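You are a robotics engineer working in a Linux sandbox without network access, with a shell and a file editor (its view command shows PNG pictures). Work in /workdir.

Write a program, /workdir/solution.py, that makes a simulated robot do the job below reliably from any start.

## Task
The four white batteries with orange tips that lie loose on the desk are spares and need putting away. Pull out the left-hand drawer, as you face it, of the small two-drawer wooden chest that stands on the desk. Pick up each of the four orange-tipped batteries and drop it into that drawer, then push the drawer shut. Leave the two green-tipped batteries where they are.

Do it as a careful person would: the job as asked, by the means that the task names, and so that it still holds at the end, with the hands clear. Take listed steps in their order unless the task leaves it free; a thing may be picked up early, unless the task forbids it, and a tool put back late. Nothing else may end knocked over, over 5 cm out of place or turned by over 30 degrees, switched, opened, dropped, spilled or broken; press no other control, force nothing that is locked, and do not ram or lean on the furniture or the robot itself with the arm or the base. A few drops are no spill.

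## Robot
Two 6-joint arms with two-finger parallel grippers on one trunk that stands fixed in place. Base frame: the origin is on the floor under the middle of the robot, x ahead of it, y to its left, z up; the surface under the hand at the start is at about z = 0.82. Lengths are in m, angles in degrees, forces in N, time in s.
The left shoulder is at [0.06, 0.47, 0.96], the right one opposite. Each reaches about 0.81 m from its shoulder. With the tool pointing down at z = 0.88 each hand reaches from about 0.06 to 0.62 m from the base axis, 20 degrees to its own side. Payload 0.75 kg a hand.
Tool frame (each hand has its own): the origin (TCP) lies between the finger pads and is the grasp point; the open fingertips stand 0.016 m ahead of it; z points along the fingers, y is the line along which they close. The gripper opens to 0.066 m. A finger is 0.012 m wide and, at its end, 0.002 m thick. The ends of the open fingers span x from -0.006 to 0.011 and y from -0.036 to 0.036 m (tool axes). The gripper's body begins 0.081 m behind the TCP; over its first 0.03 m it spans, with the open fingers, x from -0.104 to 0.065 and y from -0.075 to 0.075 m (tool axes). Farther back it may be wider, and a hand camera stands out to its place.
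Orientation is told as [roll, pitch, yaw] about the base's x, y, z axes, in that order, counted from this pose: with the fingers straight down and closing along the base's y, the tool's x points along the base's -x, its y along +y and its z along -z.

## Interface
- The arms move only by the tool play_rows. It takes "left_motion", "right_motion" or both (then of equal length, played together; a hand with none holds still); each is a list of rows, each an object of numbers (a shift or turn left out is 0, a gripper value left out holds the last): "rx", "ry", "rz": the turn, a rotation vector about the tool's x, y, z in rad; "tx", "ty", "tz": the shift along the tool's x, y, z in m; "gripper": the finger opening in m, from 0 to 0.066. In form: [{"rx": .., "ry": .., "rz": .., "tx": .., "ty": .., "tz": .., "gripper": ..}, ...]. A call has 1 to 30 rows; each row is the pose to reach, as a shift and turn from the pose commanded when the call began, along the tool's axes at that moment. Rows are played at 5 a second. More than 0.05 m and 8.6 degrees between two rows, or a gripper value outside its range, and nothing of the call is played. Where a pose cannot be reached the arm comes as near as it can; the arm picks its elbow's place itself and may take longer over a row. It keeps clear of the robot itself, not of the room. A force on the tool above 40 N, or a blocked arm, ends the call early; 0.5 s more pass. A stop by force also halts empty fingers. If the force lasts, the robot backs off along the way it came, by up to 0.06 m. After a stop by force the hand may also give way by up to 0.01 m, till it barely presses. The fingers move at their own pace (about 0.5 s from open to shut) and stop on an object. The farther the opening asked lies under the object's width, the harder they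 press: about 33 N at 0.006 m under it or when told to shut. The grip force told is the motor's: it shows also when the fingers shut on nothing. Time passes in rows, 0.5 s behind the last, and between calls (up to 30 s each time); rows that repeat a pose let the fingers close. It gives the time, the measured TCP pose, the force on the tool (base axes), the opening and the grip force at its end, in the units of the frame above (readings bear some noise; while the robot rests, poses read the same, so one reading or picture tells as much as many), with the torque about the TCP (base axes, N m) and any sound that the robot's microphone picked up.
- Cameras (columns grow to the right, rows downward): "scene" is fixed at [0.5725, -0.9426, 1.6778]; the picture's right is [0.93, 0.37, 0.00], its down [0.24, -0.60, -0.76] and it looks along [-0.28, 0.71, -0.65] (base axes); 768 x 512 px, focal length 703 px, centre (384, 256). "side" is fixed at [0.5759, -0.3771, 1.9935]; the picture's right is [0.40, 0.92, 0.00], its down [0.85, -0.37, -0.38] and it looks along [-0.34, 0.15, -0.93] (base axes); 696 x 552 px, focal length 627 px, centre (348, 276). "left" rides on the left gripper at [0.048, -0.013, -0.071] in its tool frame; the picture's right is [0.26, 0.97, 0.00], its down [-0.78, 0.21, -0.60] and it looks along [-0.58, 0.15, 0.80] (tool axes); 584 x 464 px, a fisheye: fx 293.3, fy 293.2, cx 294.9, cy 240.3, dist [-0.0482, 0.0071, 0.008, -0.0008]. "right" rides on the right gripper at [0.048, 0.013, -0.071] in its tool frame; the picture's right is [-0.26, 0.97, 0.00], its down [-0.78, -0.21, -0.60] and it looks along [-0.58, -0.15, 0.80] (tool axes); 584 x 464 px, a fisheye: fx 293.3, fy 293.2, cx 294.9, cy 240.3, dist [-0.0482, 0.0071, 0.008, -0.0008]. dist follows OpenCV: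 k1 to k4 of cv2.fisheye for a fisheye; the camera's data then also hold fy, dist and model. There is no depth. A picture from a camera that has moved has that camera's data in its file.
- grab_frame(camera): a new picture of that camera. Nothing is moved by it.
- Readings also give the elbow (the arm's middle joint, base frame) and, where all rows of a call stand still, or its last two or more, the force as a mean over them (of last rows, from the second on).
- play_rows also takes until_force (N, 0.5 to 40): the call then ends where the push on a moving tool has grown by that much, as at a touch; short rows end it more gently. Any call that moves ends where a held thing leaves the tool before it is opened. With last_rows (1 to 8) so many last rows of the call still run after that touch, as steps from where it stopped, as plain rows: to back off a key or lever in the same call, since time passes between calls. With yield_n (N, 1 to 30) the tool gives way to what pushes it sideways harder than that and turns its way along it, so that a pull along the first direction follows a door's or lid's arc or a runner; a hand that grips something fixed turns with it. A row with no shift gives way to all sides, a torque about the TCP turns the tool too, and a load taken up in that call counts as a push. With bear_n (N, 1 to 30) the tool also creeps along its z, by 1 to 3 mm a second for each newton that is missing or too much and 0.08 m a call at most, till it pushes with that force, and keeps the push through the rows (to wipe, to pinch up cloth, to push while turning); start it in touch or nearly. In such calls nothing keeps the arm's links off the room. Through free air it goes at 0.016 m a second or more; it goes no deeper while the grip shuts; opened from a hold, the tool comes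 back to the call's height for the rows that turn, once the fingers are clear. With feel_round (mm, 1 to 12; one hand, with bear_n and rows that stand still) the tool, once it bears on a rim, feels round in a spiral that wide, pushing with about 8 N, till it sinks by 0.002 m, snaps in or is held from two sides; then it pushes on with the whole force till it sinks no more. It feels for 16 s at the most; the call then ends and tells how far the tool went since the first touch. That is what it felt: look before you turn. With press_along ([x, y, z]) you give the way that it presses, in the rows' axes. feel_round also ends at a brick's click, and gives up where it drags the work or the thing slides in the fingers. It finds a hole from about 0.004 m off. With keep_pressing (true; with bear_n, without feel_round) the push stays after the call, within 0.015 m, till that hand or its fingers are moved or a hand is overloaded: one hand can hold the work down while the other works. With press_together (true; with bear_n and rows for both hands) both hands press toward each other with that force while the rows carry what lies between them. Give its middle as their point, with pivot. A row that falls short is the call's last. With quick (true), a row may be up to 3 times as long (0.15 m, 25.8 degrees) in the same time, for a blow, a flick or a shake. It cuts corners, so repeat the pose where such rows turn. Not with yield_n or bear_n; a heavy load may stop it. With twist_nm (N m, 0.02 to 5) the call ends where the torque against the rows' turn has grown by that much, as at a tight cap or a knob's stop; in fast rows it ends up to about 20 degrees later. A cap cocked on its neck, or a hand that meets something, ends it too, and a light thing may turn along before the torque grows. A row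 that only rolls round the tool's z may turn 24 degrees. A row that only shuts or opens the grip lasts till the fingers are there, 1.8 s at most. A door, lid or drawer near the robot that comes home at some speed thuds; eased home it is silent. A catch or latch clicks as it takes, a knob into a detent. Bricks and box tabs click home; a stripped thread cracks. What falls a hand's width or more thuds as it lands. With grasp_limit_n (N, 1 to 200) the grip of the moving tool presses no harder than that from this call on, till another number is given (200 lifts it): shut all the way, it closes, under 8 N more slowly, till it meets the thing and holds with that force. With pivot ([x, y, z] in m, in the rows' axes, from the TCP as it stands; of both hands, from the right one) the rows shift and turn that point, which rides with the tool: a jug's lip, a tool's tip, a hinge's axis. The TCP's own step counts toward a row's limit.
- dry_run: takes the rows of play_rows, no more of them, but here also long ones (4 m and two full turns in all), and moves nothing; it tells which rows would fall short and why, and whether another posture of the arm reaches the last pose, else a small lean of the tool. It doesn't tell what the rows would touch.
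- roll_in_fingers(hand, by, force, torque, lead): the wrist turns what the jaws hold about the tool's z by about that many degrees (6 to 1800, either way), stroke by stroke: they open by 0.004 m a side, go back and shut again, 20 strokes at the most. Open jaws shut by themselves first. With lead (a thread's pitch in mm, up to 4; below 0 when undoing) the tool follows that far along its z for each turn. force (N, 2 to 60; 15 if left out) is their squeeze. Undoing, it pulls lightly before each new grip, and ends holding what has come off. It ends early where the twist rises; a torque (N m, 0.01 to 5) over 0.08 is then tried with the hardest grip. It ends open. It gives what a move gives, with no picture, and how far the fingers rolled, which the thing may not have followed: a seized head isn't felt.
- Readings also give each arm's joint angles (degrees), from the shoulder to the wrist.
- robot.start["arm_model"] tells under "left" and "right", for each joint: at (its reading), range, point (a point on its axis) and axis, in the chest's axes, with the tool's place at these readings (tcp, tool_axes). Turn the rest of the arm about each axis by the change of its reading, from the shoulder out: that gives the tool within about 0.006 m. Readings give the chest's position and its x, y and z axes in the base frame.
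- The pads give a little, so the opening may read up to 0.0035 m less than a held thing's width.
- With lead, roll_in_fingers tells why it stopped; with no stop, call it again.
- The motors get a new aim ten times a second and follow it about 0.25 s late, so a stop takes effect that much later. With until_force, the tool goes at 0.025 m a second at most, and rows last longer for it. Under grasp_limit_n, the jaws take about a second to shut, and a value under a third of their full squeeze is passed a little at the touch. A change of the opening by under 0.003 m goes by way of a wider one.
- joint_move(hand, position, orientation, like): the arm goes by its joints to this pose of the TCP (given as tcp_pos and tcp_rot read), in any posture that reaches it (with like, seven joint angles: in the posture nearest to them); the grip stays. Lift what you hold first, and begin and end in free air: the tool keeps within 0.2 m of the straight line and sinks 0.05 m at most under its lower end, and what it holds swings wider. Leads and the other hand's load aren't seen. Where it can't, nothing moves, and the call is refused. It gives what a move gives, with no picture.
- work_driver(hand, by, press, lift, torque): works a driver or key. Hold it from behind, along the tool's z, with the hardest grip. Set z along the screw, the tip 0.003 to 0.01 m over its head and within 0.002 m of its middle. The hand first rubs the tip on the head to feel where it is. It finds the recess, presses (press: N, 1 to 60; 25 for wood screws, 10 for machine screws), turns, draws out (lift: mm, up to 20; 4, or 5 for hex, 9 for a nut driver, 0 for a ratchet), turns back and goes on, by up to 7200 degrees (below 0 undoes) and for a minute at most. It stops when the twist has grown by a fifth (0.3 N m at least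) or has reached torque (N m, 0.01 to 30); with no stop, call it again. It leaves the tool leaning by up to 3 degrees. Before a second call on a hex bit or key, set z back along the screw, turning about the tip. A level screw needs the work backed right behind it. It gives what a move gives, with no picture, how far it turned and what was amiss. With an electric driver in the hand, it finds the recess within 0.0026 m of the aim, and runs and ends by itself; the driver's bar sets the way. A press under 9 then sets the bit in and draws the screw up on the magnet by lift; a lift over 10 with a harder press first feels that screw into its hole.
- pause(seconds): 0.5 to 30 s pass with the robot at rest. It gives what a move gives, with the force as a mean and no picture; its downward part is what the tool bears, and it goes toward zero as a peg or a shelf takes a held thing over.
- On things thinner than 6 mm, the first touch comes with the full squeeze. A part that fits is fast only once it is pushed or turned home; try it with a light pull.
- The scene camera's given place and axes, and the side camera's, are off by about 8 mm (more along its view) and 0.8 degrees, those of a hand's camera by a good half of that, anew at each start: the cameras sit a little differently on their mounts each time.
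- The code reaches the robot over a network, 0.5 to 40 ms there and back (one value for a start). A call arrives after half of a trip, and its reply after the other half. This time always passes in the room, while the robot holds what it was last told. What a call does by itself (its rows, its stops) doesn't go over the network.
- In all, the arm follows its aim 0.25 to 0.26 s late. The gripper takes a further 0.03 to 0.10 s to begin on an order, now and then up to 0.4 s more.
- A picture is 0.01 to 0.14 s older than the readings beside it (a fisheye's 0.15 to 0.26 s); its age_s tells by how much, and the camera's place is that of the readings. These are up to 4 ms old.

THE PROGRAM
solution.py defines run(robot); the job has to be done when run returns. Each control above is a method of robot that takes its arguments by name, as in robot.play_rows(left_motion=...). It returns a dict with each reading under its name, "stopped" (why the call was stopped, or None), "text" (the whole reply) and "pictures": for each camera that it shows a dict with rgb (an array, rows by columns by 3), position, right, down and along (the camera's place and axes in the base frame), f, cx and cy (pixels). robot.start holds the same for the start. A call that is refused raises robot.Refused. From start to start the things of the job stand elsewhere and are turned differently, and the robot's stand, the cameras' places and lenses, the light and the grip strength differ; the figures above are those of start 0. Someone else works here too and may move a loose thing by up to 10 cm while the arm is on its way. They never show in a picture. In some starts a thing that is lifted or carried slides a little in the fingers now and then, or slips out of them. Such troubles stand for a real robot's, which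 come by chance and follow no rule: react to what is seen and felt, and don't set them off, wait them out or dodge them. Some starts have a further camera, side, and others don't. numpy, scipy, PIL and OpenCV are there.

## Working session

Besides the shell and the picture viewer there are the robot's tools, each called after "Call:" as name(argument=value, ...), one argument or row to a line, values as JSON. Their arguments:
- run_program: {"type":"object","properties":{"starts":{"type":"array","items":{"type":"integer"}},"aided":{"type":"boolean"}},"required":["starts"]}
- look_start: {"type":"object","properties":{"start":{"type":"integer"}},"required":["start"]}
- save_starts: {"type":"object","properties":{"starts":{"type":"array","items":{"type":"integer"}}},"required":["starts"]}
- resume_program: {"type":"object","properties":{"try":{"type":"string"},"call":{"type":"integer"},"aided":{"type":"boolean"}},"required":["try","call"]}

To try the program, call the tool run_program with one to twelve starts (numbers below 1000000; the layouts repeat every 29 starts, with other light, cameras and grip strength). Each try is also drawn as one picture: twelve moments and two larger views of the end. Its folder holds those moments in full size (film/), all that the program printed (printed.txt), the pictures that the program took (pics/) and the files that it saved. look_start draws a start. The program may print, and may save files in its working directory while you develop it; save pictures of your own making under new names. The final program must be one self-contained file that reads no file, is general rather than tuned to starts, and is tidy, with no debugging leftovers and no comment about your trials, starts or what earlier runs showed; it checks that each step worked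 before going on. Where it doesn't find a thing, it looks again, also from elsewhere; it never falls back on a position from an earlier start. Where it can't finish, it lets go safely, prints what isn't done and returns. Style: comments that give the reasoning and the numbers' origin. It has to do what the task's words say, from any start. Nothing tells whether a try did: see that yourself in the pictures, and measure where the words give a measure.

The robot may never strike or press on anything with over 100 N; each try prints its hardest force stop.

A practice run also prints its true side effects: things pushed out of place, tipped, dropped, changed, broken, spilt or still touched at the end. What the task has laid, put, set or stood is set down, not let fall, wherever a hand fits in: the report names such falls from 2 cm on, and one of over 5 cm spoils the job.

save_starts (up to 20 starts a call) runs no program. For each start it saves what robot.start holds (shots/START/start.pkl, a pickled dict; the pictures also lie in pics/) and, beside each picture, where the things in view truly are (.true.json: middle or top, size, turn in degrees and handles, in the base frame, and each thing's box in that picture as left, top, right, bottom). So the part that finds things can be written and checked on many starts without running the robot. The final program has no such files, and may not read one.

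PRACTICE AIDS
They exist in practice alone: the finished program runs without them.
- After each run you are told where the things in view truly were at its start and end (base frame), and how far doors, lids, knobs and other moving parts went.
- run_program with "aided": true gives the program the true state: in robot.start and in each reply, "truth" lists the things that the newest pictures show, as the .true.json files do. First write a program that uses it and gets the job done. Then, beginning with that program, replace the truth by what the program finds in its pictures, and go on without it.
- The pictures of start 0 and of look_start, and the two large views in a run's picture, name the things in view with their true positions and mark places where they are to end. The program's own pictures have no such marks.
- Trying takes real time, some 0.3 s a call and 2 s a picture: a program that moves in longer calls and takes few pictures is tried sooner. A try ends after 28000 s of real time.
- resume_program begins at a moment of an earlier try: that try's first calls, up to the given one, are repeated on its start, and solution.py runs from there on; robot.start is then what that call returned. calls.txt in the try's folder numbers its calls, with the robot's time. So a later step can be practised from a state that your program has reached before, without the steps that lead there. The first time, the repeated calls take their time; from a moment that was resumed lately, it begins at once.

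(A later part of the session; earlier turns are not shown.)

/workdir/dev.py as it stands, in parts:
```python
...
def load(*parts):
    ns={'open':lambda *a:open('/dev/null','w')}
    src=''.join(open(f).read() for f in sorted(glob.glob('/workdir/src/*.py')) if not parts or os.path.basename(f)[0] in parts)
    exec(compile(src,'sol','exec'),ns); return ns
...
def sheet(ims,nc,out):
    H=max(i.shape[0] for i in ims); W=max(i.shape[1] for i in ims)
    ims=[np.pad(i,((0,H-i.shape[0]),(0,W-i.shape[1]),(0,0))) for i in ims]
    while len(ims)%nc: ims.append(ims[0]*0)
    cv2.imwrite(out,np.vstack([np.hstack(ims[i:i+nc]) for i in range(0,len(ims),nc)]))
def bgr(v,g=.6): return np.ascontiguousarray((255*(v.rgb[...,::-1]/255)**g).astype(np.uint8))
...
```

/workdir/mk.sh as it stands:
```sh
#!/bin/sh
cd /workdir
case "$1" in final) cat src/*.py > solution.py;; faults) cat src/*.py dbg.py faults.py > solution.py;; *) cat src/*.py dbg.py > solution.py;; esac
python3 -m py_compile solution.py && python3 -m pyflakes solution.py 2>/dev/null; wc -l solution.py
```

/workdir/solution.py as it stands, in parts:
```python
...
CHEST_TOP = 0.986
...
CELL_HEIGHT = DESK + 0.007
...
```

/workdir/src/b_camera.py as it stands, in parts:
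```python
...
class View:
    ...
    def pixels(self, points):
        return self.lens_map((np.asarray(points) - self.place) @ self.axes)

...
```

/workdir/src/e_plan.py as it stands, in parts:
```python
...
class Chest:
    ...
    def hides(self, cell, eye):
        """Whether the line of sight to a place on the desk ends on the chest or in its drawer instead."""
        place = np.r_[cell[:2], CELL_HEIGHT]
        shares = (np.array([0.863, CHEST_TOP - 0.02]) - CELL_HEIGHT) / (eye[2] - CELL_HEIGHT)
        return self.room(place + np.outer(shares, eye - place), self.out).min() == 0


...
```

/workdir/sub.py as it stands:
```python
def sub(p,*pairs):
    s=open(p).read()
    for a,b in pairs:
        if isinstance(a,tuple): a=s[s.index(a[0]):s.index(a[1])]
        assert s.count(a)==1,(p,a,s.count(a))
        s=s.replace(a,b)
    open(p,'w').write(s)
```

Call:
run_program(
  starts=[29000,58047,87078,116108],
)

```text
start 29000: the program ran to its end; ended at 297 s after 165 calls; force stops 0; side effects: none; picture: runs/023_start29000/film.png
truly, at the start (base frame, m): battery drawer middle [0.588, -0.173, 0.887], slid to 0.0 (shut 0.0, open 0.165); orange-tipped rechargeable cell middle [0.244, 0.104, 0.827], turned -16.0 degrees; orange-tipped rechargeable cell middle [0.315, 0.094, 0.827], turned -72.0 degrees; orange-tipped rechargeable cell middle [0.389, 0.08, 0.827], turned 102.0 degrees; orange-tipped rechargeable cell middle [0.353, 0.193, 0.827], turned 113.0 degrees; instant print middle [0.525, -0.428, 0.981], turned -86.0 degrees; headphone plug middle [0.5, 0.182, 0.826], turned -90.0 degrees; green-tipped rechargeable cell middle [0.513, 0.268, 0.827], turned -102.0 degrees; microphone head middle [0.686, -0.636, 1.114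], turned to 0.0 degrees (shut 0.0, open 45.0); headphone cord middle [0.546, 0.077, 0.823]; green-tipped rechargeable cell middle [0.504, 0.308, 0.827], turned -82.0 degrees; ribbed chrome microphone middle [0.686, -0.636, 1.019], turned -78.0 degrees
truly, at the end (base frame, m): battery drawer middle [0.588, -0.173, 0.887], slid to -0.0 (shut 0.0, open 0.165); orange-tipped rechargeable cell middle [0.548, -0.224, 0.863], turned 91.0 degrees; instant print middle [0.525, -0.428, 0.981], turned -86.0 degrees; instant print middle [0.615, -0.43, 0.981], turned -92.0 degrees; orange cassette middle [0.495, 0.41, 0.825], turned -85.0 degrees; instant print middle [0.618, -0.372, 0.981], turned -88.0 degrees; red lead plug middle [0.508, 0.61, 0.826], turned -90.0 degrees; adapter drawer middle [0.588, -0.358, 0.887], slid to 0.0 (shut 0.0, open 0.165); green-tipped rechargeable cell middle [0.504, 0.308, 0.827], turned -82.0 degrees; green-tipped rechargeable cell middle [0.513, 0.268, 0.827], turned -102.0 degrees; microfibre cloth middle [0.592, -0.192, 0.984], its own corners [[0.484, -0.09, 0.984], [0.489, -0.295, 0.984], [0.695, -0.29, 0.985], [0.69, -0.086, 0.985]], 100% lying open; microphone head middle [0.686, -0.636, 1.114], turned to 0.0 degrees (shut 0.0, open 45.0); metronome start key middle [0.61, 0.371, 0.847], slid to -0.0 (shut 0.0, open 0.002)
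truly, parts that move: battery drawer slides from 0 (shut) to 165 (open) mm: 0 at the start, 0 to 165 on the way, -0 at the end; microphone head turns from 0 (shut) to 45 (open) degrees: 0 at the start, 0 to 0 on the way, 0 at the end; metronome start key slides from 0 (shut) to 2 (open) mm: -0 at the start, -0 to -0 on the way, -0 at the end; tempo knob turns from 0 (shut) to 270 (open) degrees: 68 at the start, 68 to 68 on the way, 68 at the end; adapter drawer slides from 0 (shut) to 165 (open) mm: 0 at the start, 0 to 0 on the way, 0 at the end; tape record key slides from 0 (shut) to 2 (open) mm: -0 at the start, -0 to -0 on the way, -0 at the end
Trouble: a battery was not where it had been seen

start 58047: the program ran to its end; ended at 379 s after 210 calls; force stops 0; side effects: none; picture: runs/023_start58047/film.png
truly, at the start (base frame, m): battery drawer middle [0.588, -0.123, 0.887], slid to 0.0 (shut 0.0, open 0.165); orange-tipped rechargeable cell middle [0.301, 0.01, 0.827], turned 106.0 degrees; orange-tipped rechargeable cell middle [0.396, 0.133, 0.827], turned -158.0 degrees; orange-tipped rechargeable cell middle [0.312, 0.155, 0.827], turned 77.0 degrees; orange-tipped rechargeable cell middle [0.29, 0.213, 0.827], turned -146.0 degrees; instant print middle [0.525, -0.378, 0.981], turned -86.0 degrees; headphone plug middle [0.5, 0.232, 0.826], turned -90.0 degrees; microphone head middle [0.686, -0.585, 1.114], turned to 0.0 degrees (shut 0.0, open 45.0); headphone cord middle [0.546, 0.127, 0.823]; phantom power button middle [0.645, -0.602, 0.921], slid to -0.0 (shut 0.0, open 0.002); ribbed chrome microphone middle [0.686, -0.586, 1.019], turned -78.0 degrees; input trim knob middle [0.638, -0.796, 0.934], turned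 to 135.0 degrees (shut 0.0, open 270.0)
truly, at the end (base frame, m): battery drawer middle [0.588, -0.123, 0.887], slid to -0.0 (shut 0.0, open 0.165); orange-tipped rechargeable cell middle [0.554, -0.126, 0.876], turned 91.0 degrees; instant print middle [0.525, -0.378, 0.981], turned -86.0 degrees; orange cassette middle [0.495, 0.46, 0.825], turned -85.0 degrees; instant print middle [0.615, -0.38, 0.981], turned -92.0 degrees; green-tipped rechargeable cell middle [0.504, 0.358, 0.827], turned -82.0 degrees; yellow lead plug middle [0.518, 0.58, 0.826], turned -90.0 degrees; instant print middle [0.618, -0.322, 0.981], turned -88.0 degrees; green-tipped rechargeable cell middle [0.513, 0.318, 0.827], turned -102.0 degrees; red lead plug middle [0.508, 0.66, 0.826], turned -90.0 degrees; adapter drawer middle [0.588, -0.308, 0.887], slid to 0.0 (shut 0.0, open 0.165); microphone head middle [0.686, -0.585, 1.114], turned to 0.0 degrees (shut 0.0, open 45.0); metronome start key middle [0.61, 0.421, 0.847], slid to -0.0 (shut 0.0, open 0.002); ribbed chrome microphone middle [0.686, -0.586, 1.019], turned -78.0 degrees; tempo knob middle [0.614, 0.384, 0.853], turned to 68.0 degrees (shut 0.0, open 270.0); headphone plug middle [0.5, 0.232, 0.826], turned -90.0 degrees
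truly, parts that move: battery drawer slides from 0 (shut) to 165 (open) mm: 0 at the start, 0 to 162.6 on the way, -0 at the end; microphone head turns from 0 (shut) to 45 (open) degrees: 0 at the start, 0 to 0 on the way, 0 at the end; phantom power button slides from 0 (shut) to 2 (open) mm: -0 at the start, -0 to -0 on the way, -0 at the end; input trim knob turns from 0 (shut) to 270 (open) degrees: 135 at the start, 135 to 135 on the way, 135 at the end; metronome start key slides from 0 (shut) to 2 (open) mm: -0 at the start, -0 to -0 on the way, -0 at the end; tempo knob turns from 0 (shut) to 270 (open) degrees: 68 at the start, 68 to 68 on the way, 68 at the end; adapter drawer slides from 0 (shut) to 165 (open) mm: 0 at the start, 0 to 0 on the way, 0 at the end

start 87078: the program ran to its end; ended at 446 s after 245 calls; force stops 0; side effects: none; picture: runs/023_start87078/film.png
truly, at the start (base frame, m): battery drawer middle [0.588, -0.123, 0.887], slid to 0.0 (shut 0.0, open 0.165); orange-tipped rechargeable cell middle [0.295, 0.192, 0.827], turned -66.0 degrees; orange-tipped rechargeable cell middle [0.422, 0.257, 0.827], turned 62.0 degrees; orange-tipped rechargeable cell middle [0.362, -0.005, 0.827], turned 137.0 degrees; orange-tipped rechargeable cell middle [0.281, 0.302, 0.827], turned -36.0 degrees; instant print middle [0.525, -0.378, 0.981], turned -86.0 degrees; headphone plug middle [0.5, 0.232, 0.826], turned -90.0 degrees; microphone head middle [0.686, -0.586, 1.114], turned to 0.0 degrees (shut 0.0, open 45.0); green-tipped rechargeable cell middle [0.513, 0.318, 0.827], turned -102.0 degrees; green-tipped rechargeable cell middle [0.504, 0.358, 0.827], turned -82.0 degrees; headphone cord middle [0.546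, 0.127, 0.823]; ribbed chrome microphone middle [0.686, -0.586, 1.019], turned -78.0 degrees; instant print middle [0.615, -0.38, 0.981], turned -92.0 degrees; bass knob middle [0.639, -0.633, 0.876], turned to 135.0 degrees (shut 0.0, open 270.0); input load knob middle [0.639, -0.575, 0.876], turned to 190.0 degrees (shut 0.0, open 270.0); input trim knob middle [0.638, -0.796, 0.934], turned to 135.0 degrees (shut 0.0, open 270.0)
truly, at the end (base frame, m): battery drawer middle [0.588, -0.123, 0.887], slid to -0.0 (shut 0.0, open 0.165); orange-tipped rechargeable cell middle [0.559, -0.163, 0.863], turned 86.0 degrees; instant print middle [0.525, -0.378, 0.981], turned -86.0 degrees; orange cassette middle [0.495, 0.46, 0.825], turned -85.0 degrees; instant print middle [0.615, -0.38, 0.981], turned -92.0 degrees; green-tipped rechargeable cell middle [0.504, 0.358, 0.827], turned -82.0 degrees; instant print middle [0.618, -0.322, 0.981], turned -88.0 degrees; green-tipped rechargeable cell middle [0.513, 0.318, 0.827], turned -102.0 degrees; adapter drawer middle [0.588, -0.308, 0.887], slid to 0.0 (shut 0.0, open 0.165); microphone head middle [0.686, -0.586, 1.114], turned to 0.0 degrees (shut 0.0, open 45.0); metronome start key middle [0.61, 0.421, 0.847], slid to -0.0 (shut 0.0, open 0.002); ribbed chrome microphone middle [0.686, -0.586, 1.019], turned -78.0 degrees; tempo knob middle [0.614, 0.384, 0.853], turned to 68.0 degrees (shut 0.0, open 270.0); phantom power button middle [0.645, -0.602, 0.921], slid to -0.0 (shut 0.0, open 0.002); headphone plug middle [0.5, 0.232, 0.826], turned -90.0 degrees
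truly, parts that move: battery drawer slides from 0 (shut) to 165 (open) mm: 0 at the start, 0 to 161.8 on the way, -0 at the end; microphone head turns from 0 (shut) to 45 (open) degrees: 0 at the start, 0 to 0 on the way, 0 at the end; bass knob turns from 0 (shut) to 270 (open) degrees: 135 at the start, 135 to 135 on the way, 135 at the end; input load knob turns from 0 (shut) to 270 (open) degrees: 190 at the start, 190 to 190 on the way, 190 at the end; input trim knob turns from 0 (shut) to 270 (open) degrees: 135 at the start, 135 to 135 on the way, 135 at the end; metronome start key slides from 0 (shut) to 2 (open) mm: -0 at the start, -0 to -0 on the way, -0 at the end; tempo knob turns from 0 (shut) to 270 (open) degrees: 68 at the start, 68 to 68 on the way, 68 at the end; adapter drawer slides from 0 (shut) to 165 (open) mm: 0 at the start, 0 to 0 on the way, 0 at the end

start 116108: the program ran to its end; ended at 296 s after 166 calls; force stops 0; side effects: none; picture: runs/023_start116108/film.png
truly, at the start (base frame, m): battery drawer middle [0.588, -0.173, 0.887], slid to 0.0 (shut 0.0, open 0.165); orange-tipped rechargeable cell middle [0.332, 0.106, 0.827], turned -135.0 degrees; orange-tipped rechargeable cell middle [0.399, 0.078, 0.827], turned -167.0 degrees; orange-tipped rechargeable cell middle [0.383, -0.039, 0.827], turned -164.0 degrees; orange-tipped rechargeable cell middle [0.269, 0.276, 0.827], turned 174.0 degrees; instant print middle [0.525, -0.428, 0.981], turned -86.0 degrees; headphone plug middle [0.5, 0.182, 0.826], turned -90.0 degrees; green-tipped rechargeable cell middle [0.513, 0.268, 0.827], turned -102.0 degrees; headphone cord middle [0.546, 0.077, 0.823]; green-tipped rechargeable cell middle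 [0.504, 0.308, 0.827], turned -82.0 degrees; microphone head middle [0.686, -0.636, 1.114], turned to 0.0 degrees (shut 0.0, open 45.0)
truly, at the end (base frame, m): battery drawer middle [0.588, -0.173, 0.887], slid to -0.0 (shut 0.0, open 0.165); orange-tipped rechargeable cell middle [0.545, -0.181, 0.876], turned -88.0 degrees; instant print middle [0.525, -0.428, 0.981], turned -86.0 degrees; instant print middle [0.615, -0.43, 0.981], turned -92.0 degrees; orange cassette middle [0.495, 0.41, 0.825], turned -85.0 degrees; instant print middle [0.618, -0.372, 0.981], turned -88.0 degrees; yellow lead plug middle [0.518, 0.53, 0.826], turned -90.0 degrees; adapter drawer middle [0.588, -0.358, 0.887], slid to 0.0 (shut 0.0, open 0.165); green-tipped rechargeable cell middle [0.504, 0.308, 0.827], turned -82.0 degrees; tape record key middle [0.513, 0.729, 0.868], slid to -0.0 (shut 0.0, open 0.002); green-tipped rechargeable cell middle [0.513, 0.268, 0.827], turned -102.0 degrees; microphone head middle [0.686, -0.636, 1.114], turned to 0.0 degrees (shut 0.0, open 45.0); microfibre cloth middle [0.592, -0.192, 0.984], its own corners [[0.484, -0.09, 0.984], [0.489, -0.295, 0.984], [0.695, -0.29, 0.985], [0.69, -0.086, 0.985]], 100% lying open; metronome start key middle [0.61, 0.371, 0.847], slid to -0.0 (shut 0.0, open 0.002); tape stop key middle [0.513, 0.763, 0.868], slid to -0.0 (shut 0.0, open 0.002)
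truly, parts that move: battery drawer slides from 0 (shut) to 165 (open) mm: 0 at the start, 0 to 164.7 on the way, -0 at the end; microphone head turns from 0 (shut) to 45 (open) degrees: 0 at the start, 0 to 0 on the way, 0 at the end; tape record key slides from 0 (shut) to 2 (open) mm: -0 at the start, -0 to -0 on the way, -0 at the end; metronome start key slides from 0 (shut) to 2 (open) mm: -0 at the start, -0 to -0 on the way, -0 at the end; tape stop key slides from 0 (shut) to 2 (open) mm: -0 at the start, -0 to -0 on the way, -0 at the end; tempo knob turns from 0 (shut) to 270 (open) degrees: 68 at the start, 68 to 68 on the way, 68 at the end; adapter drawer slides from 0 (shut) to 165 (open) mm: 0 at the start, 0 to 0 on the way, 0 at the end
```

View /workdir/runs/023_start29000/film.png

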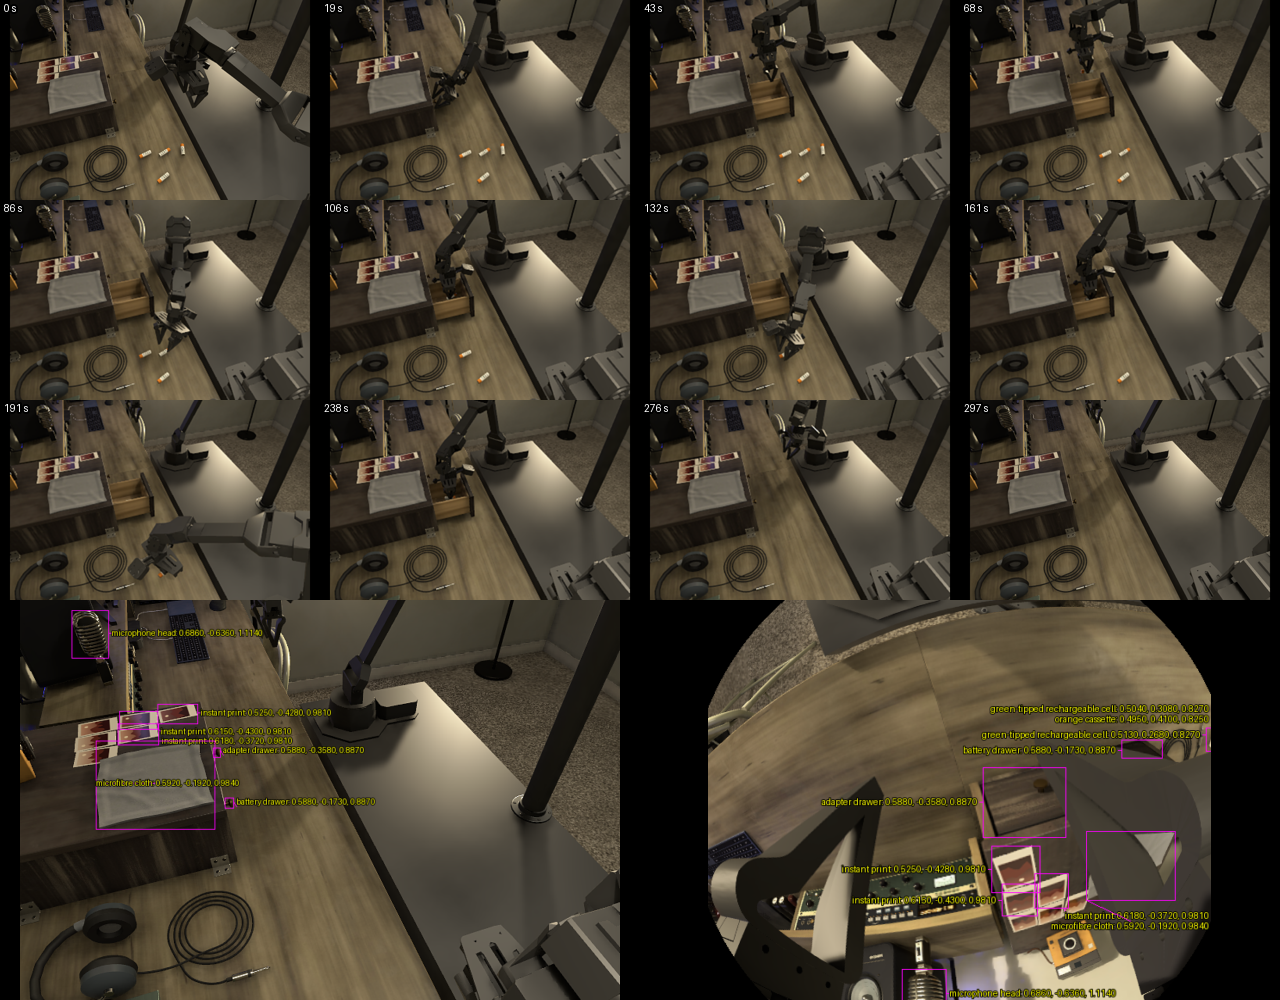

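```bash
cd /workdir/runs/023_start29000; ls . film pics | head -90; grep -n grab_frame calls.txt | cut -c1-100
```

```text
.:
calls.txt
film
film.png
pics
printed.txt
solution.py

film:
00_0s.png
01_19s.png
02_43s.png
03_68s.png
04_86s.png
05_106s.png
06_132s.png
07_161s.png
08_191s.png
09_238s.png
10_276s.png
11_297s.png

pics:
000_left.json
000_left.png
000_right.json
000_right.png
000_scene.json
000_scene.png
000_side.json
000_side.png
004_right.json
004_right.png
006_side.json
006_side.png
009_right.json
009_right.png
011_right.json
011_right.png
025_right.json
025_right.png
027_right.json
027_right.png
029_right.json
029_right.png
033_right.json
033_right.png
036_right.json
036_right.png
038_right.json
038_right.png
060_right.json
060_right.png
062_right.json
062_right.png
064_right.json
064_right.png
086_right.json
086_right.png
092_right.json
092_right.png
094_right.json
094_right.png
122_left.json
122_left.png
124_left.json
124_left.png
127_left.json
127_left.png
146_right.json
146_right.png
150_right.json
150_right.png
152_right.json
152_right.png
171_side.json
171_side.png
172_scene.json
172_scene.png
174_right.json
174_right.png
176_right.json
176_right.png
184_right.json
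184_right.png
187_right.json
187_right.png
190_right.json
190_right.png
194_right.json
3:3 5.7 s grab_frame
5:5 7.9 s grab_frame
7:7 13.0 s grab_frame
9:9 14.4 s grab_frame
20:20 35.8 s grab_frame
22:22 37.4 s grab_frame
24:24 38.8 s grab_frame
27:27 46.1 s grab_frame
29:29 48.1 s grab_frame
31:31 49.2 s grab_frame
48:48 80.2 s grab_frame
50:50 82.5 s grab_frame
52:52 83.6 s grab_frame
69:69 115.2 s grab_frame
74:74 124.6 s grab_frame
76:76 125.9 s grab_frame
99:99 172.7 s grab_frame
101:101 178.7 s grab_frame
103:103 180.5 s grab_frame
120:120 210.5 s grab_frame
123:123 213.4 s grab_frame
125:125 214.5 s grab_frame
142:142 247.1 s grab_frame
143:143 247.5 s grab_frame
145:145 251.0 s grab_frame
147:147 252.4 s grab_frame
154:154 267.5 s grab_frame
156:156 276.2 s grab_frame
159:159 285.4 s grab_frame
162:162 292.6 s grab_frame
164:164 296.5 s grab_frame
165:165 296.9 s grab_frame
```

```bash
cd /workdir; ls runs/023_start29000/pics | tail -14; cat runs/023_start29000/pics/171_side.json | head -c 600; cat > t19.py <<'EOF'
from dev import *
import json,sys
ns=load()
def pic(p):
    j=json.load(open(p+'.json')); j['rgb']=cv2.imread(p+'.png')[...,::-1]; return j
if __name__=='__main__':
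    ims=[]
    for p in sys.argv[1:]:
        v=ns['View'](pic(p)); cs=ns['cells_in'](v,np.array([.4,0]),.8); print(p,[c.round(3).tolist() for c in cs])
        im=bgr(v)
        for c in cs: cv2.circle(im,tuple(v.pixels(np.r_[c[:2],.827]).astype(int).tolist()),18,(0,255,0),1)
        ims.append(im)
    sheet(ims,2,'o.png')
EOF
python3 t19.py runs/023_start29000/pics/171_side runs/023_start29000/pics/172_scene
```

```text
176_right.json
176_right.png
184_right.json
184_right.png
187_right.json
187_right.png
190_right.json
190_right.png
194_right.json
194_right.png
196_side.json
196_side.png
197_scene.json
197_scene.png
{"position": [0.5797, -0.465, 1.9743], "right": [0.5648, 0.8252, 0.0], "down": [0.7452, -0.51, -0.4297], "along": [-0.3546, 0.2427, -0.903], "f": 679.2, "cx": 348.0, "cy": 276.0, "age_s": 0.097}runs/023_start29000/pics/171_side []
runs/023_start29000/pics/172_scene [[0.373, -0.285, 180.0]]
```

View /workdir/o.png

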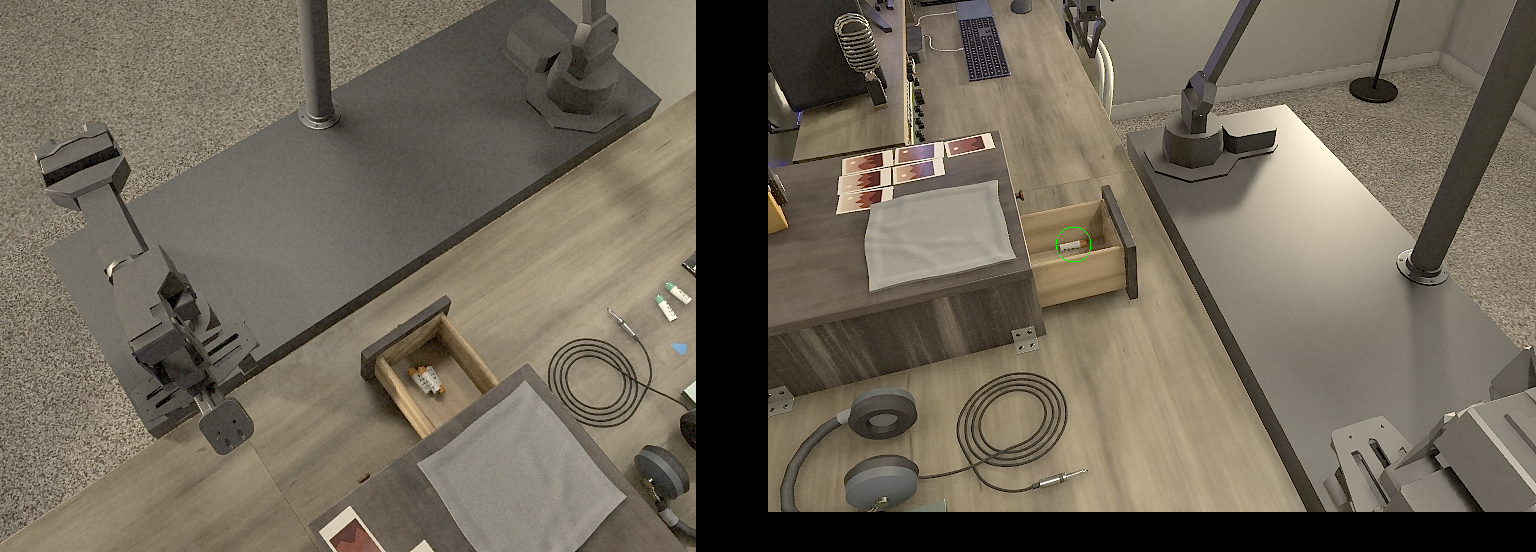

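```bash
cd /workdir; cat > e1.py <<'EOF'
from sub import sub
sub('src/e_plan.py',
("""        shares = (np.array([0.863, CHEST_TOP - 0.02]) - CELL_HEIGHT) / (eye[2] - CELL_HEIGHT)
""","""        # It is followed from the height of a battery in the drawer up to 2 cm, a camera's error, under the top.
        shares = (np.linspace(0.863, CHEST_TOP - 0.02, 6) - CELL_HEIGHT) / (eye[2] - CELL_HEIGHT)
"""))
EOF
python3 e1.py && ./mk.sh final; md5sum solution.py; cat > t20.py <<'EOF'
from t19 import *
v=ns['View'](pic('runs/023_start29000/pics/172_scene')); ch=ns['Chest'](np.array([.4475,-.173]),0,.165)
print(ch.hides(np.array([.373,-.285,180]),v.place))
# would real batteries of the saved starts now count as hidden, with the drawer shut or open?
n=0;bad=[]
for d in sorted(glob.glob('shots/*')):
    st=pickle.load(open(d+'/start.pkl','rb')); dr=None
    for f in glob.glob(d+'/pics/*.true.json'):
        T=json.load(open(f)); T=T if isinstance(T,list) else T.get('things',T)
        for t in T:
            if t['name']=='battery drawer': dr=t['centre']
    if dr is None: continue
    for cam in ('scene','side'):
        v=ns['View'](st['pictures'][cam])
        for c in ns['cells_in'](v,np.array([.4,0]),.8):
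            n+=1
            if ns['Chest'](np.array([dr[0]-.14,dr[1]]),0,0).hides(c,v.place): bad.append((d,cam,c.round(2).tolist()))
print(n,bad)
EOF
python3 t20.py
cat > inside.py <<'EOF'
# crops of the open drawer from the last side picture taken before it is shut
from t19 import *
import re
ims=[]
for d in sys.argv[1:]:
    sides=sorted(glob.glob(d+'/pics/*_side.png')); p=sides[-2][:-4]; v=ns['View'](pic(p))
    lay=int(d.split('start')[1])%29
    kx,ky=[k for k,l in {(.45,-.17):(0,6,8,9,10,11,12,14,16,21,22,23,28),(.45,-.12):(1,4,17,18,20,26),(.5,-.12):(2,13,15,19,25),(.45,-.07):(3,5,7),(.45,-.27):(24,27)}.items() if lay in l][0]
    u,w=v.pixels(np.array([kx-.07,ky,.87])).astype(int); im=np.pad(bgr(v),((60,60),(60,60),(0,0)))[w:w+120,u:u+120]
    im=cv2.resize(im,None,fx=3,fy=3,interpolation=cv2.INTER_CUBIC); cv2.putText(im,d.split('start')[1],(5,22),0,.7,(0,255,255),2); ims.append(im)
sheet(ims,4,'o.png')
EOF
```

```text
1141 solution.py
6b2f115342e0e68a71618117a3e33275  solution.py
True
358 []
```

Call:
run_program(
  starts=[145142,174148,203181,232227],
)

```text
start 145142: the program ran to its end; ended at 349 s after 187 calls; force stops 0; side effects: none; picture: runs/024_start145142/film.png
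truly, at the start (base frame, m): battery drawer middle [0.588, -0.123, 0.887], slid to 0.0 (shut 0.0, open 0.165); orange-tipped rechargeable cell middle [0.236, 0.112, 0.827], turned -144.0 degrees; orange-tipped rechargeable cell middle [0.454, 0.28, 0.827], turned -98.0 degrees; orange-tipped rechargeable cell middle [0.27, 0.003, 0.827], turned -26.0 degrees; orange-tipped rechargeable cell middle [0.352, 0.142, 0.827], turned -53.0 degrees; instant print middle [0.525, -0.378, 0.981], turned -86.0 degrees; headphone plug middle [0.5, 0.232, 0.826], turned -90.0 degrees; microphone head middle [0.686, -0.585, 1.114], turned to 0.0 degrees (shut 0.0, open 45.0); headphone cord middle [0.546, 0.127, 0.823]; ribbed chrome microphone middle [0.686, -0.586, 1.019], turned -78.0 degrees; green-tipped rechargeable cell middle [0.513, 0.318, 0.827], turned -102.0 degrees; microfibre cloth middle [0.592, -0.142, 0.984], its own corners [[0.484, -0.04, 0.984], [0.489, -0.244, 0.984], [0.695, -0.24, 0.985], [0.69, -0.036, 0.985]], 100% lying open; input trim knob middle [0.638, -0.796, 0.934], turned to 135.0 degrees (shut 0.0, open 270.0)
truly, at the end (base frame, m): battery drawer middle [0.588, -0.123, 0.887], slid to -0.0 (shut 0.0, open 0.165); orange-tipped rechargeable cell middle [0.542, -0.131, 0.876], turned 91.0 degrees; instant print middle [0.525, -0.378, 0.981], turned -86.0 degrees; orange cassette middle [0.495, 0.46, 0.825], turned -85.0 degrees; instant print middle [0.615, -0.38, 0.981], turned -92.0 degrees; green-tipped rechargeable cell middle [0.504, 0.358, 0.827], turned -82.0 degrees; yellow lead plug middle [0.518, 0.58, 0.826], turned -90.0 degrees; instant print middle [0.618, -0.322, 0.981], turned -88.0 degrees; green-tipped rechargeable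 cell middle [0.513, 0.318, 0.827], turned -102.0 degrees; red lead plug middle [0.508, 0.66, 0.826], turned -90.0 degrees; adapter drawer middle [0.588, -0.308, 0.887], slid to 0.0 (shut 0.0, open 0.165); microphone head middle [0.686, -0.585, 1.114], turned to 0.0 degrees (shut 0.0, open 45.0); metronome start key middle [0.61, 0.421, 0.847], slid to -0.0 (shut 0.0, open 0.002); ribbed chrome microphone middle [0.686, -0.586, 1.019], turned -78.0 degrees; phantom power button middle [0.645, -0.602, 0.921], slid to -0.0 (shut 0.0, open 0.002); tempo knob middle [0.614, 0.384, 0.853], turned to 68.0 degrees (shut 0.0, open 270.0)
truly, parts that move: battery drawer slides from 0 (shut) to 165 (open) mm: 0 at the start, 0 to 160.3 on the way, -0 at the end; microphone head turns from 0 (shut) to 45 (open) degrees: 0 at the start, 0 to 0 on the way, 0 at the end; input trim knob turns from 0 (shut) to 270 (open) degrees: 135 at the start, 135 to 135 on the way, 135 at the end; metronome start key slides from 0 (shut) to 2 (open) mm: -0 at the start, -0 to -0 on the way, -0 at the end; tempo knob turns from 0 (shut) to 270 (open) degrees: 68 at the start, 68 to 68 on the way, 68 at the end; adapter drawer slides from 0 (shut) to 165 (open) mm: 0 at the start, 0 to 0 on the way, 0 at the end; phantom power button slides from 0 (shut) to 2 (open) mm: -0 at the start, -0 to -0 on the way, -0 at the end

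start 174148: the program ran to its end; ended at 418 s after 218 calls; force stops 0; side effects: none; picture: runs/024_start174148/film.png
truly, at the start (base frame, m): battery drawer middle [0.588, -0.073, 0.887], slid to 0.0 (shut 0.0, open 0.165); orange-tipped rechargeable cell middle [0.394, 0.158, 0.827], turned 180.0 degrees; orange-tipped rechargeable cell middle [0.28, 0.185, 0.827], turned -95.0 degrees; orange-tipped rechargeable cell middle [0.34, 0.233, 0.827], turned -50.0 degrees; orange-tipped rechargeable cell middle [0.249, 0.237, 0.827], turned -176.0 degrees; instant print middle [0.525, -0.328, 0.981], turned -86.0 degrees; instant print middle [0.615, -0.33, 0.981], turned -92.0 degrees; headphone plug middle [0.5, 0.282, 0.826], turned -90.0 degrees; microphone head middle [0.686, -0.535, 1.114], turned to 0.0 degrees (shut 0.0, open 45.0); headphone cord middle [0.546, 0.177, 0.823]; instant print middle [0.618, -0.272, 0.981], turned -88.0 degrees; ribbed chrome microphone middle [0.686, -0.536, 1.019], turned -78.0 degrees; green-tipped rechargeable cell middle [0.513, 0.368, 0.827], turned -102.0 degrees; green-tipped rechargeable cell middle [0.504, 0.408, 0.827], turned -82.0 degrees; input load knob middle [0.639, -0.525, 0.876], turned to 190.0 degrees (shut 0.0, open 270.0); adapter drawer middle [0.588, -0.258, 0.887], slid to 0.0 (shut 0.0, open 0.165)
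truly, at the end (base frame, m): battery drawer middle [0.588, -0.073, 0.887], slid to -0.0 (shut 0.0, open 0.165); orange-tipped rechargeable cell middle [0.544, -0.081, 0.874], turned 87.0 degrees; instant print middle [0.525, -0.328, 0.981], turned -86.0 degrees; orange cassette middle [0.495, 0.51, 0.825], turned -85.0 degrees; green-tipped rechargeable cell middle [0.504, 0.408, 0.827], turned -82.0 degrees; instant print middle [0.615, -0.33, 0.981], turned -92.0 degrees; green-tipped rechargeable cell middle [0.513, 0.368, 0.827], turned -102.0 degrees; microphone head middle [0.686, -0.535, 1.114], turned to 0.0 degrees (shut 0.0, open 45.0); yellow lead plug middle [0.518, 0.63, 0.826], turned -90.0 degrees; instant print middle [0.618, -0.272, 0.981], turned -88.0 degrees; headphone plug middle [0.5, 0.282, 0.826], turned -90.0 degrees; ribbed chrome microphone middle [0.686, -0.536, 1.019], turned -78.0 degrees; speaker mute button middle [0.645, -0.596, 0.921], slid to -0.0 (shut 0.0, open 0.002); metronome start key middle [0.61, 0.471, 0.847], slid to -0.0 (shut 0.0, open 0.002); tempo knob middle [0.614, 0.434, 0.853], turned to 68.0 degrees (shut 0.0, open 270.0); input load knob middle [0.639, -0.525, 0.876], turned to 190.0 degrees (shut 0.0, open 270.0)
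truly, parts that move: battery drawer slides from 0 (shut) to 165 (open) mm: 0 at the start, 0 to 162.9 on the way, -0 at the end; microphone head turns from 0 (shut) to 45 (open) degrees: 0 at the start, 0 to 0 on the way, 0 at the end; input load knob turns from 0 (shut) to 270 (open) degrees: 190 at the start, 190 to 190 on the way, 190 at the end; adapter drawer slides from 0 (shut) to 165 (open) mm: 0 at the start, 0 to 0 on the way, 0 at the end; metronome start key slides from 0 (shut) to 2 (open) mm: -0 at the start, -0 to -0 on the way, -0 at the end; tempo knob turns from 0 (shut) to 270 (open) degrees: 68 at the start, 68 to 68 on the way, 68 at the end; speaker mute button slides from 0 (shut) to 2 (open) mm: -0 at the start, -0 to -0 on the way, -0 at the end

start 203181: the program ran to its end; ended at 448 s after 244 calls; force stops 0; side effects: none; picture: runs/024_start203181/film.png
truly, at the start (base frame, m): battery drawer middle [0.588, -0.073, 0.887], slid to 0.0 (shut 0.0, open 0.165); orange-tipped rechargeable cell middle [0.228, 0.073, 0.827], turned -75.0 degrees; orange-tipped rechargeable cell middle [0.391, 0.139, 0.827], turned 114.0 degrees; orange-tipped rechargeable cell middle [0.368, 0.09, 0.827], turned -94.0 degrees; orange-tipped rechargeable cell middle [0.324, 0.226, 0.827], turned 180.0 degrees; microphone head middle [0.686, -0.535, 1.114], turned to 0.0 degrees (shut 0.0, open 45.0); instant print middle [0.525, -0.328, 0.981], turned -86.0 degrees; input trim knob middle [0.638, -0.746, 0.934], turned to 135.0 degrees (shut 0.0, open 270.0); headphone plug middle [0.5, 0.282, 0.826], turned -90.0 degrees; test tone button middle [0.645, -0.574, 0.921], slid to -0.0 (shut 0.0, open 0.002); ribbed chrome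 microphone middle [0.686, -0.536, 1.019], turned -78.0 degrees; headphone cord middle [0.546, 0.177, 0.823]; microfibre cloth middle [0.592, -0.092, 0.984], its own corners [[0.484, 0.01, 0.984], [0.489, -0.194, 0.984], [0.695, -0.19, 0.985], [0.69, 0.014, 0.985]], 100% lying open; speaker level knob middle [0.638, -0.78, 0.934], turned to 135.0 degrees (shut 0.0, open 270.0); threshold knob middle [0.639, -0.641, 0.876], turned to 150.0 degrees (shut 0.0, open 270.0); bass knob middle [0.639, -0.583, 0.876], turned to 135.0 degrees (shut 0.0, open 270.0)
truly, at the end (base frame, m): battery drawer middle [0.588, -0.073, 0.887], slid to -0.0 (shut 0.0, open 0.165); orange-tipped rechargeable cell middle [0.562, -0.084, 0.876], turned -95.0 degrees; instant print middle [0.525, -0.328, 0.981], turned -86.0 degrees; orange cassette middle [0.495, 0.51, 0.825], turned -85.0 degrees; green-tipped rechargeable cell middle [0.504, 0.408, 0.827], turned -82.0 degrees; instant print middle [0.615, -0.33, 0.981], turned -92.0 degrees; green-tipped rechargeable cell middle [0.513, 0.368, 0.827], turned -102.0 degrees; microphone head middle [0.686, -0.535, 1.114], turned to 0.0 degrees (shut 0.0, open 45.0); yellow lead plug middle [0.518, 0.63, 0.826], turned -90.0 degrees; headphone plug middle [0.5, 0.282, 0.826], turned -90.0 degrees; instant print middle [0.618, -0.272, 0.981], turned -88.0 degrees; ribbed chrome microphone middle [0.686, -0.536, 1.019], turned -78.0 degrees; metronome start key middle [0.61, 0.471, 0.847], slid to -0.0 (shut 0.0, open 0.002); tempo knob middle [0.614, 0.434, 0.853], turned to 68.0 degrees (shut 0.0, open 270.0); input load knob middle [0.639, -0.525, 0.876], turned to 190.0 degrees (shut 0.0, open 270.0); adapter drawer middle [0.588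, -0.258, 0.887], slid to 0.0 (shut 0.0, open 0.165)
truly, parts that move: battery drawer slides from 0 (shut) to 165 (open) mm: 0 at the start, 0 to 165 on the way, -0 at the end; microphone head turns from 0 (shut) to 45 (open) degrees: 0 at the start, 0 to 0 on the way, 0 at the end; input trim knob turns from 0 (shut) to 270 (open) degrees: 135 at the start, 135 to 135 on the way, 135 at the end; test tone button slides from 0 (shut) to 2 (open) mm: -0 at the start, -0 to -0 on the way, -0 at the end; speaker level knob turns from 0 (shut) to 270 (open) degrees: 135 at the start, 135 to 135 on the way, 135 at the end; threshold knob turns from 0 (shut) to 270 (open) degrees: 150 at the start, 150 to 150 on the way, 150 at the end; bass knob turns from 0 (shut) to 270 (open) degrees: 135 at the start, 135 to 135 on the way, 135 at the end; metronome start key slides from 0 (shut) to 2 (open) mm: -0 at the start, -0 to -0 on the way, -0 at the end

start 232227: the program ran to its end; ended at 239 s after 122 calls; force stops 0; side effects: none; picture: runs/024_start232227/film.png
truly, at the start (base frame, m): battery drawer middle [0.588, -0.273, 0.887], slid to 0.0 (shut 0.0, open 0.165); orange-tipped rechargeable cell middle [0.225, -0.025, 0.827], turned 6.0 degrees; orange-tipped rechargeable cell middle [0.301, -0.076, 0.827], turned -37.0 degrees; orange-tipped rechargeable cell middle [0.42, -0.094, 0.827], turned 106.0 degrees; orange-tipped rechargeable cell middle [0.294, 0.14, 0.827], turned -55.0 degrees; instant print middle [0.525, -0.528, 0.981], turned -86.0 degrees; microfibre cloth middle [0.592, -0.292, 0.984], its own corners [[0.484, -0.19, 0.984], [0.489, -0.395, 0.984], [0.695, -0.39, 0.985], [0.69, -0.186, 0.985]], 100% lying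 open; instant print middle [0.618, -0.472, 0.981], turned -88.0 degrees; instant print middle [0.615, -0.53, 0.981], turned -92.0 degrees; tape record key middle [0.513, 0.629, 0.868], slid to -0.0 (shut 0.0, open 0.002); red lead plug middle [0.508, 0.51, 0.826], turned -90.0 degrees; adapter drawer middle [0.588, -0.458, 0.887], slid to 0.0 (shut 0.0, open 0.165); yellow lead plug middle [0.518, 0.43, 0.826], turned -90.0 degrees; tape stop key middle [0.513, 0.663, 0.868], slid to -0.0 (shut 0.0, open 0.002); tape volume knob middle [0.552, 0.628, 0.871], turned to 135.0 degrees (shut 0.0, open 270.0); orange cassette middle [0.495, 0.31, 0.825], turned -85.0 degrees
truly, at the end (base frame, m): battery drawer middle [0.588, -0.273, 0.887], slid to -0.0 (shut 0.0, open 0.165); orange-tipped rechargeable cell middle [0.541, -0.284, 0.863], turned -89.0 degrees; orange-tipped rechargeable cell middle [0.539, -0.246, 0.863], turned 88.0 degrees; orange-tipped rechargeable cell middle [0.548, -0.261, 0.863], turned -88.0 degrees; orange-tipped rechargeable cell middle [0.532, -0.273, 0.87], turned -88.0 degrees; instant print middle [0.525, -0.528, 0.981], turned -86.0 degrees; instant print middle [0.618, -0.472, 0.981], turned -88.0 degrees; instant print middle [0.615, -0.53, 0.981], turned -92.0 degrees; microfibre cloth middle [0.592, -0.292, 0.984], its own corners [[0.484, -0.19, 0.984], [0.489, -0.395, 0.984], [0.695, -0.39, 0.985], [0.69, -0.186, 0.985]], 100% lying open; adapter drawer middle [0.588, -0.458, 0.887], slid to 0.0 (shut 0.0, open 0.165); tape record key middle [0.513, 0.629, 0.868], slid to -0.0 (shut 0.0, open 0.002); red lead plug middle [0.508, 0.51, 0.826], turned -90.0 degrees; yellow lead plug middle [0.518, 0.43, 0.826], turned -90.0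 degrees; tape stop key middle [0.513, 0.663, 0.868], slid to -0.0 (shut 0.0, open 0.002); tape volume knob middle [0.552, 0.628, 0.871], turned to 135.0 degrees (shut 0.0, open 270.0); orange cassette middle [0.495, 0.31, 0.825], turned -85.0 degrees
truly, parts that move: battery drawer slides from 0 (shut) to 165 (open) mm: 0 at the start, 0 to 165 on the way, -0 at the end; tape record key slides from 0 (shut) to 2 (open) mm: -0 at the start, -0 to -0 on the way, -0 at the end; adapter drawer slides from 0 (shut) to 165 (open) mm: 0 at the start, 0 to 0 on the way, 0 at the end; tape stop key slides from 0 (shut) to 2 (open) mm: -0 at the start, -0 to -0 on the way, -0 at the end; tape volume knob turns from 0 (shut) to 270 (open) degrees: 135 at the start, 135 to 135 on the way, 135 at the end; tape rewind key slides from 0 (shut) to 2 (open) mm: -0 at the start, -0 to -0 on the way, -0 at the end; tempo knob turns from 0 (shut) to 270 (open) degrees: 68 at the start, 68 to 68 on the way, 68 at the end; metronome start key slides from 0 (shut) to 2 (open) mm: -0 at the start, -0 to -0 on the way, -0 at the end
```

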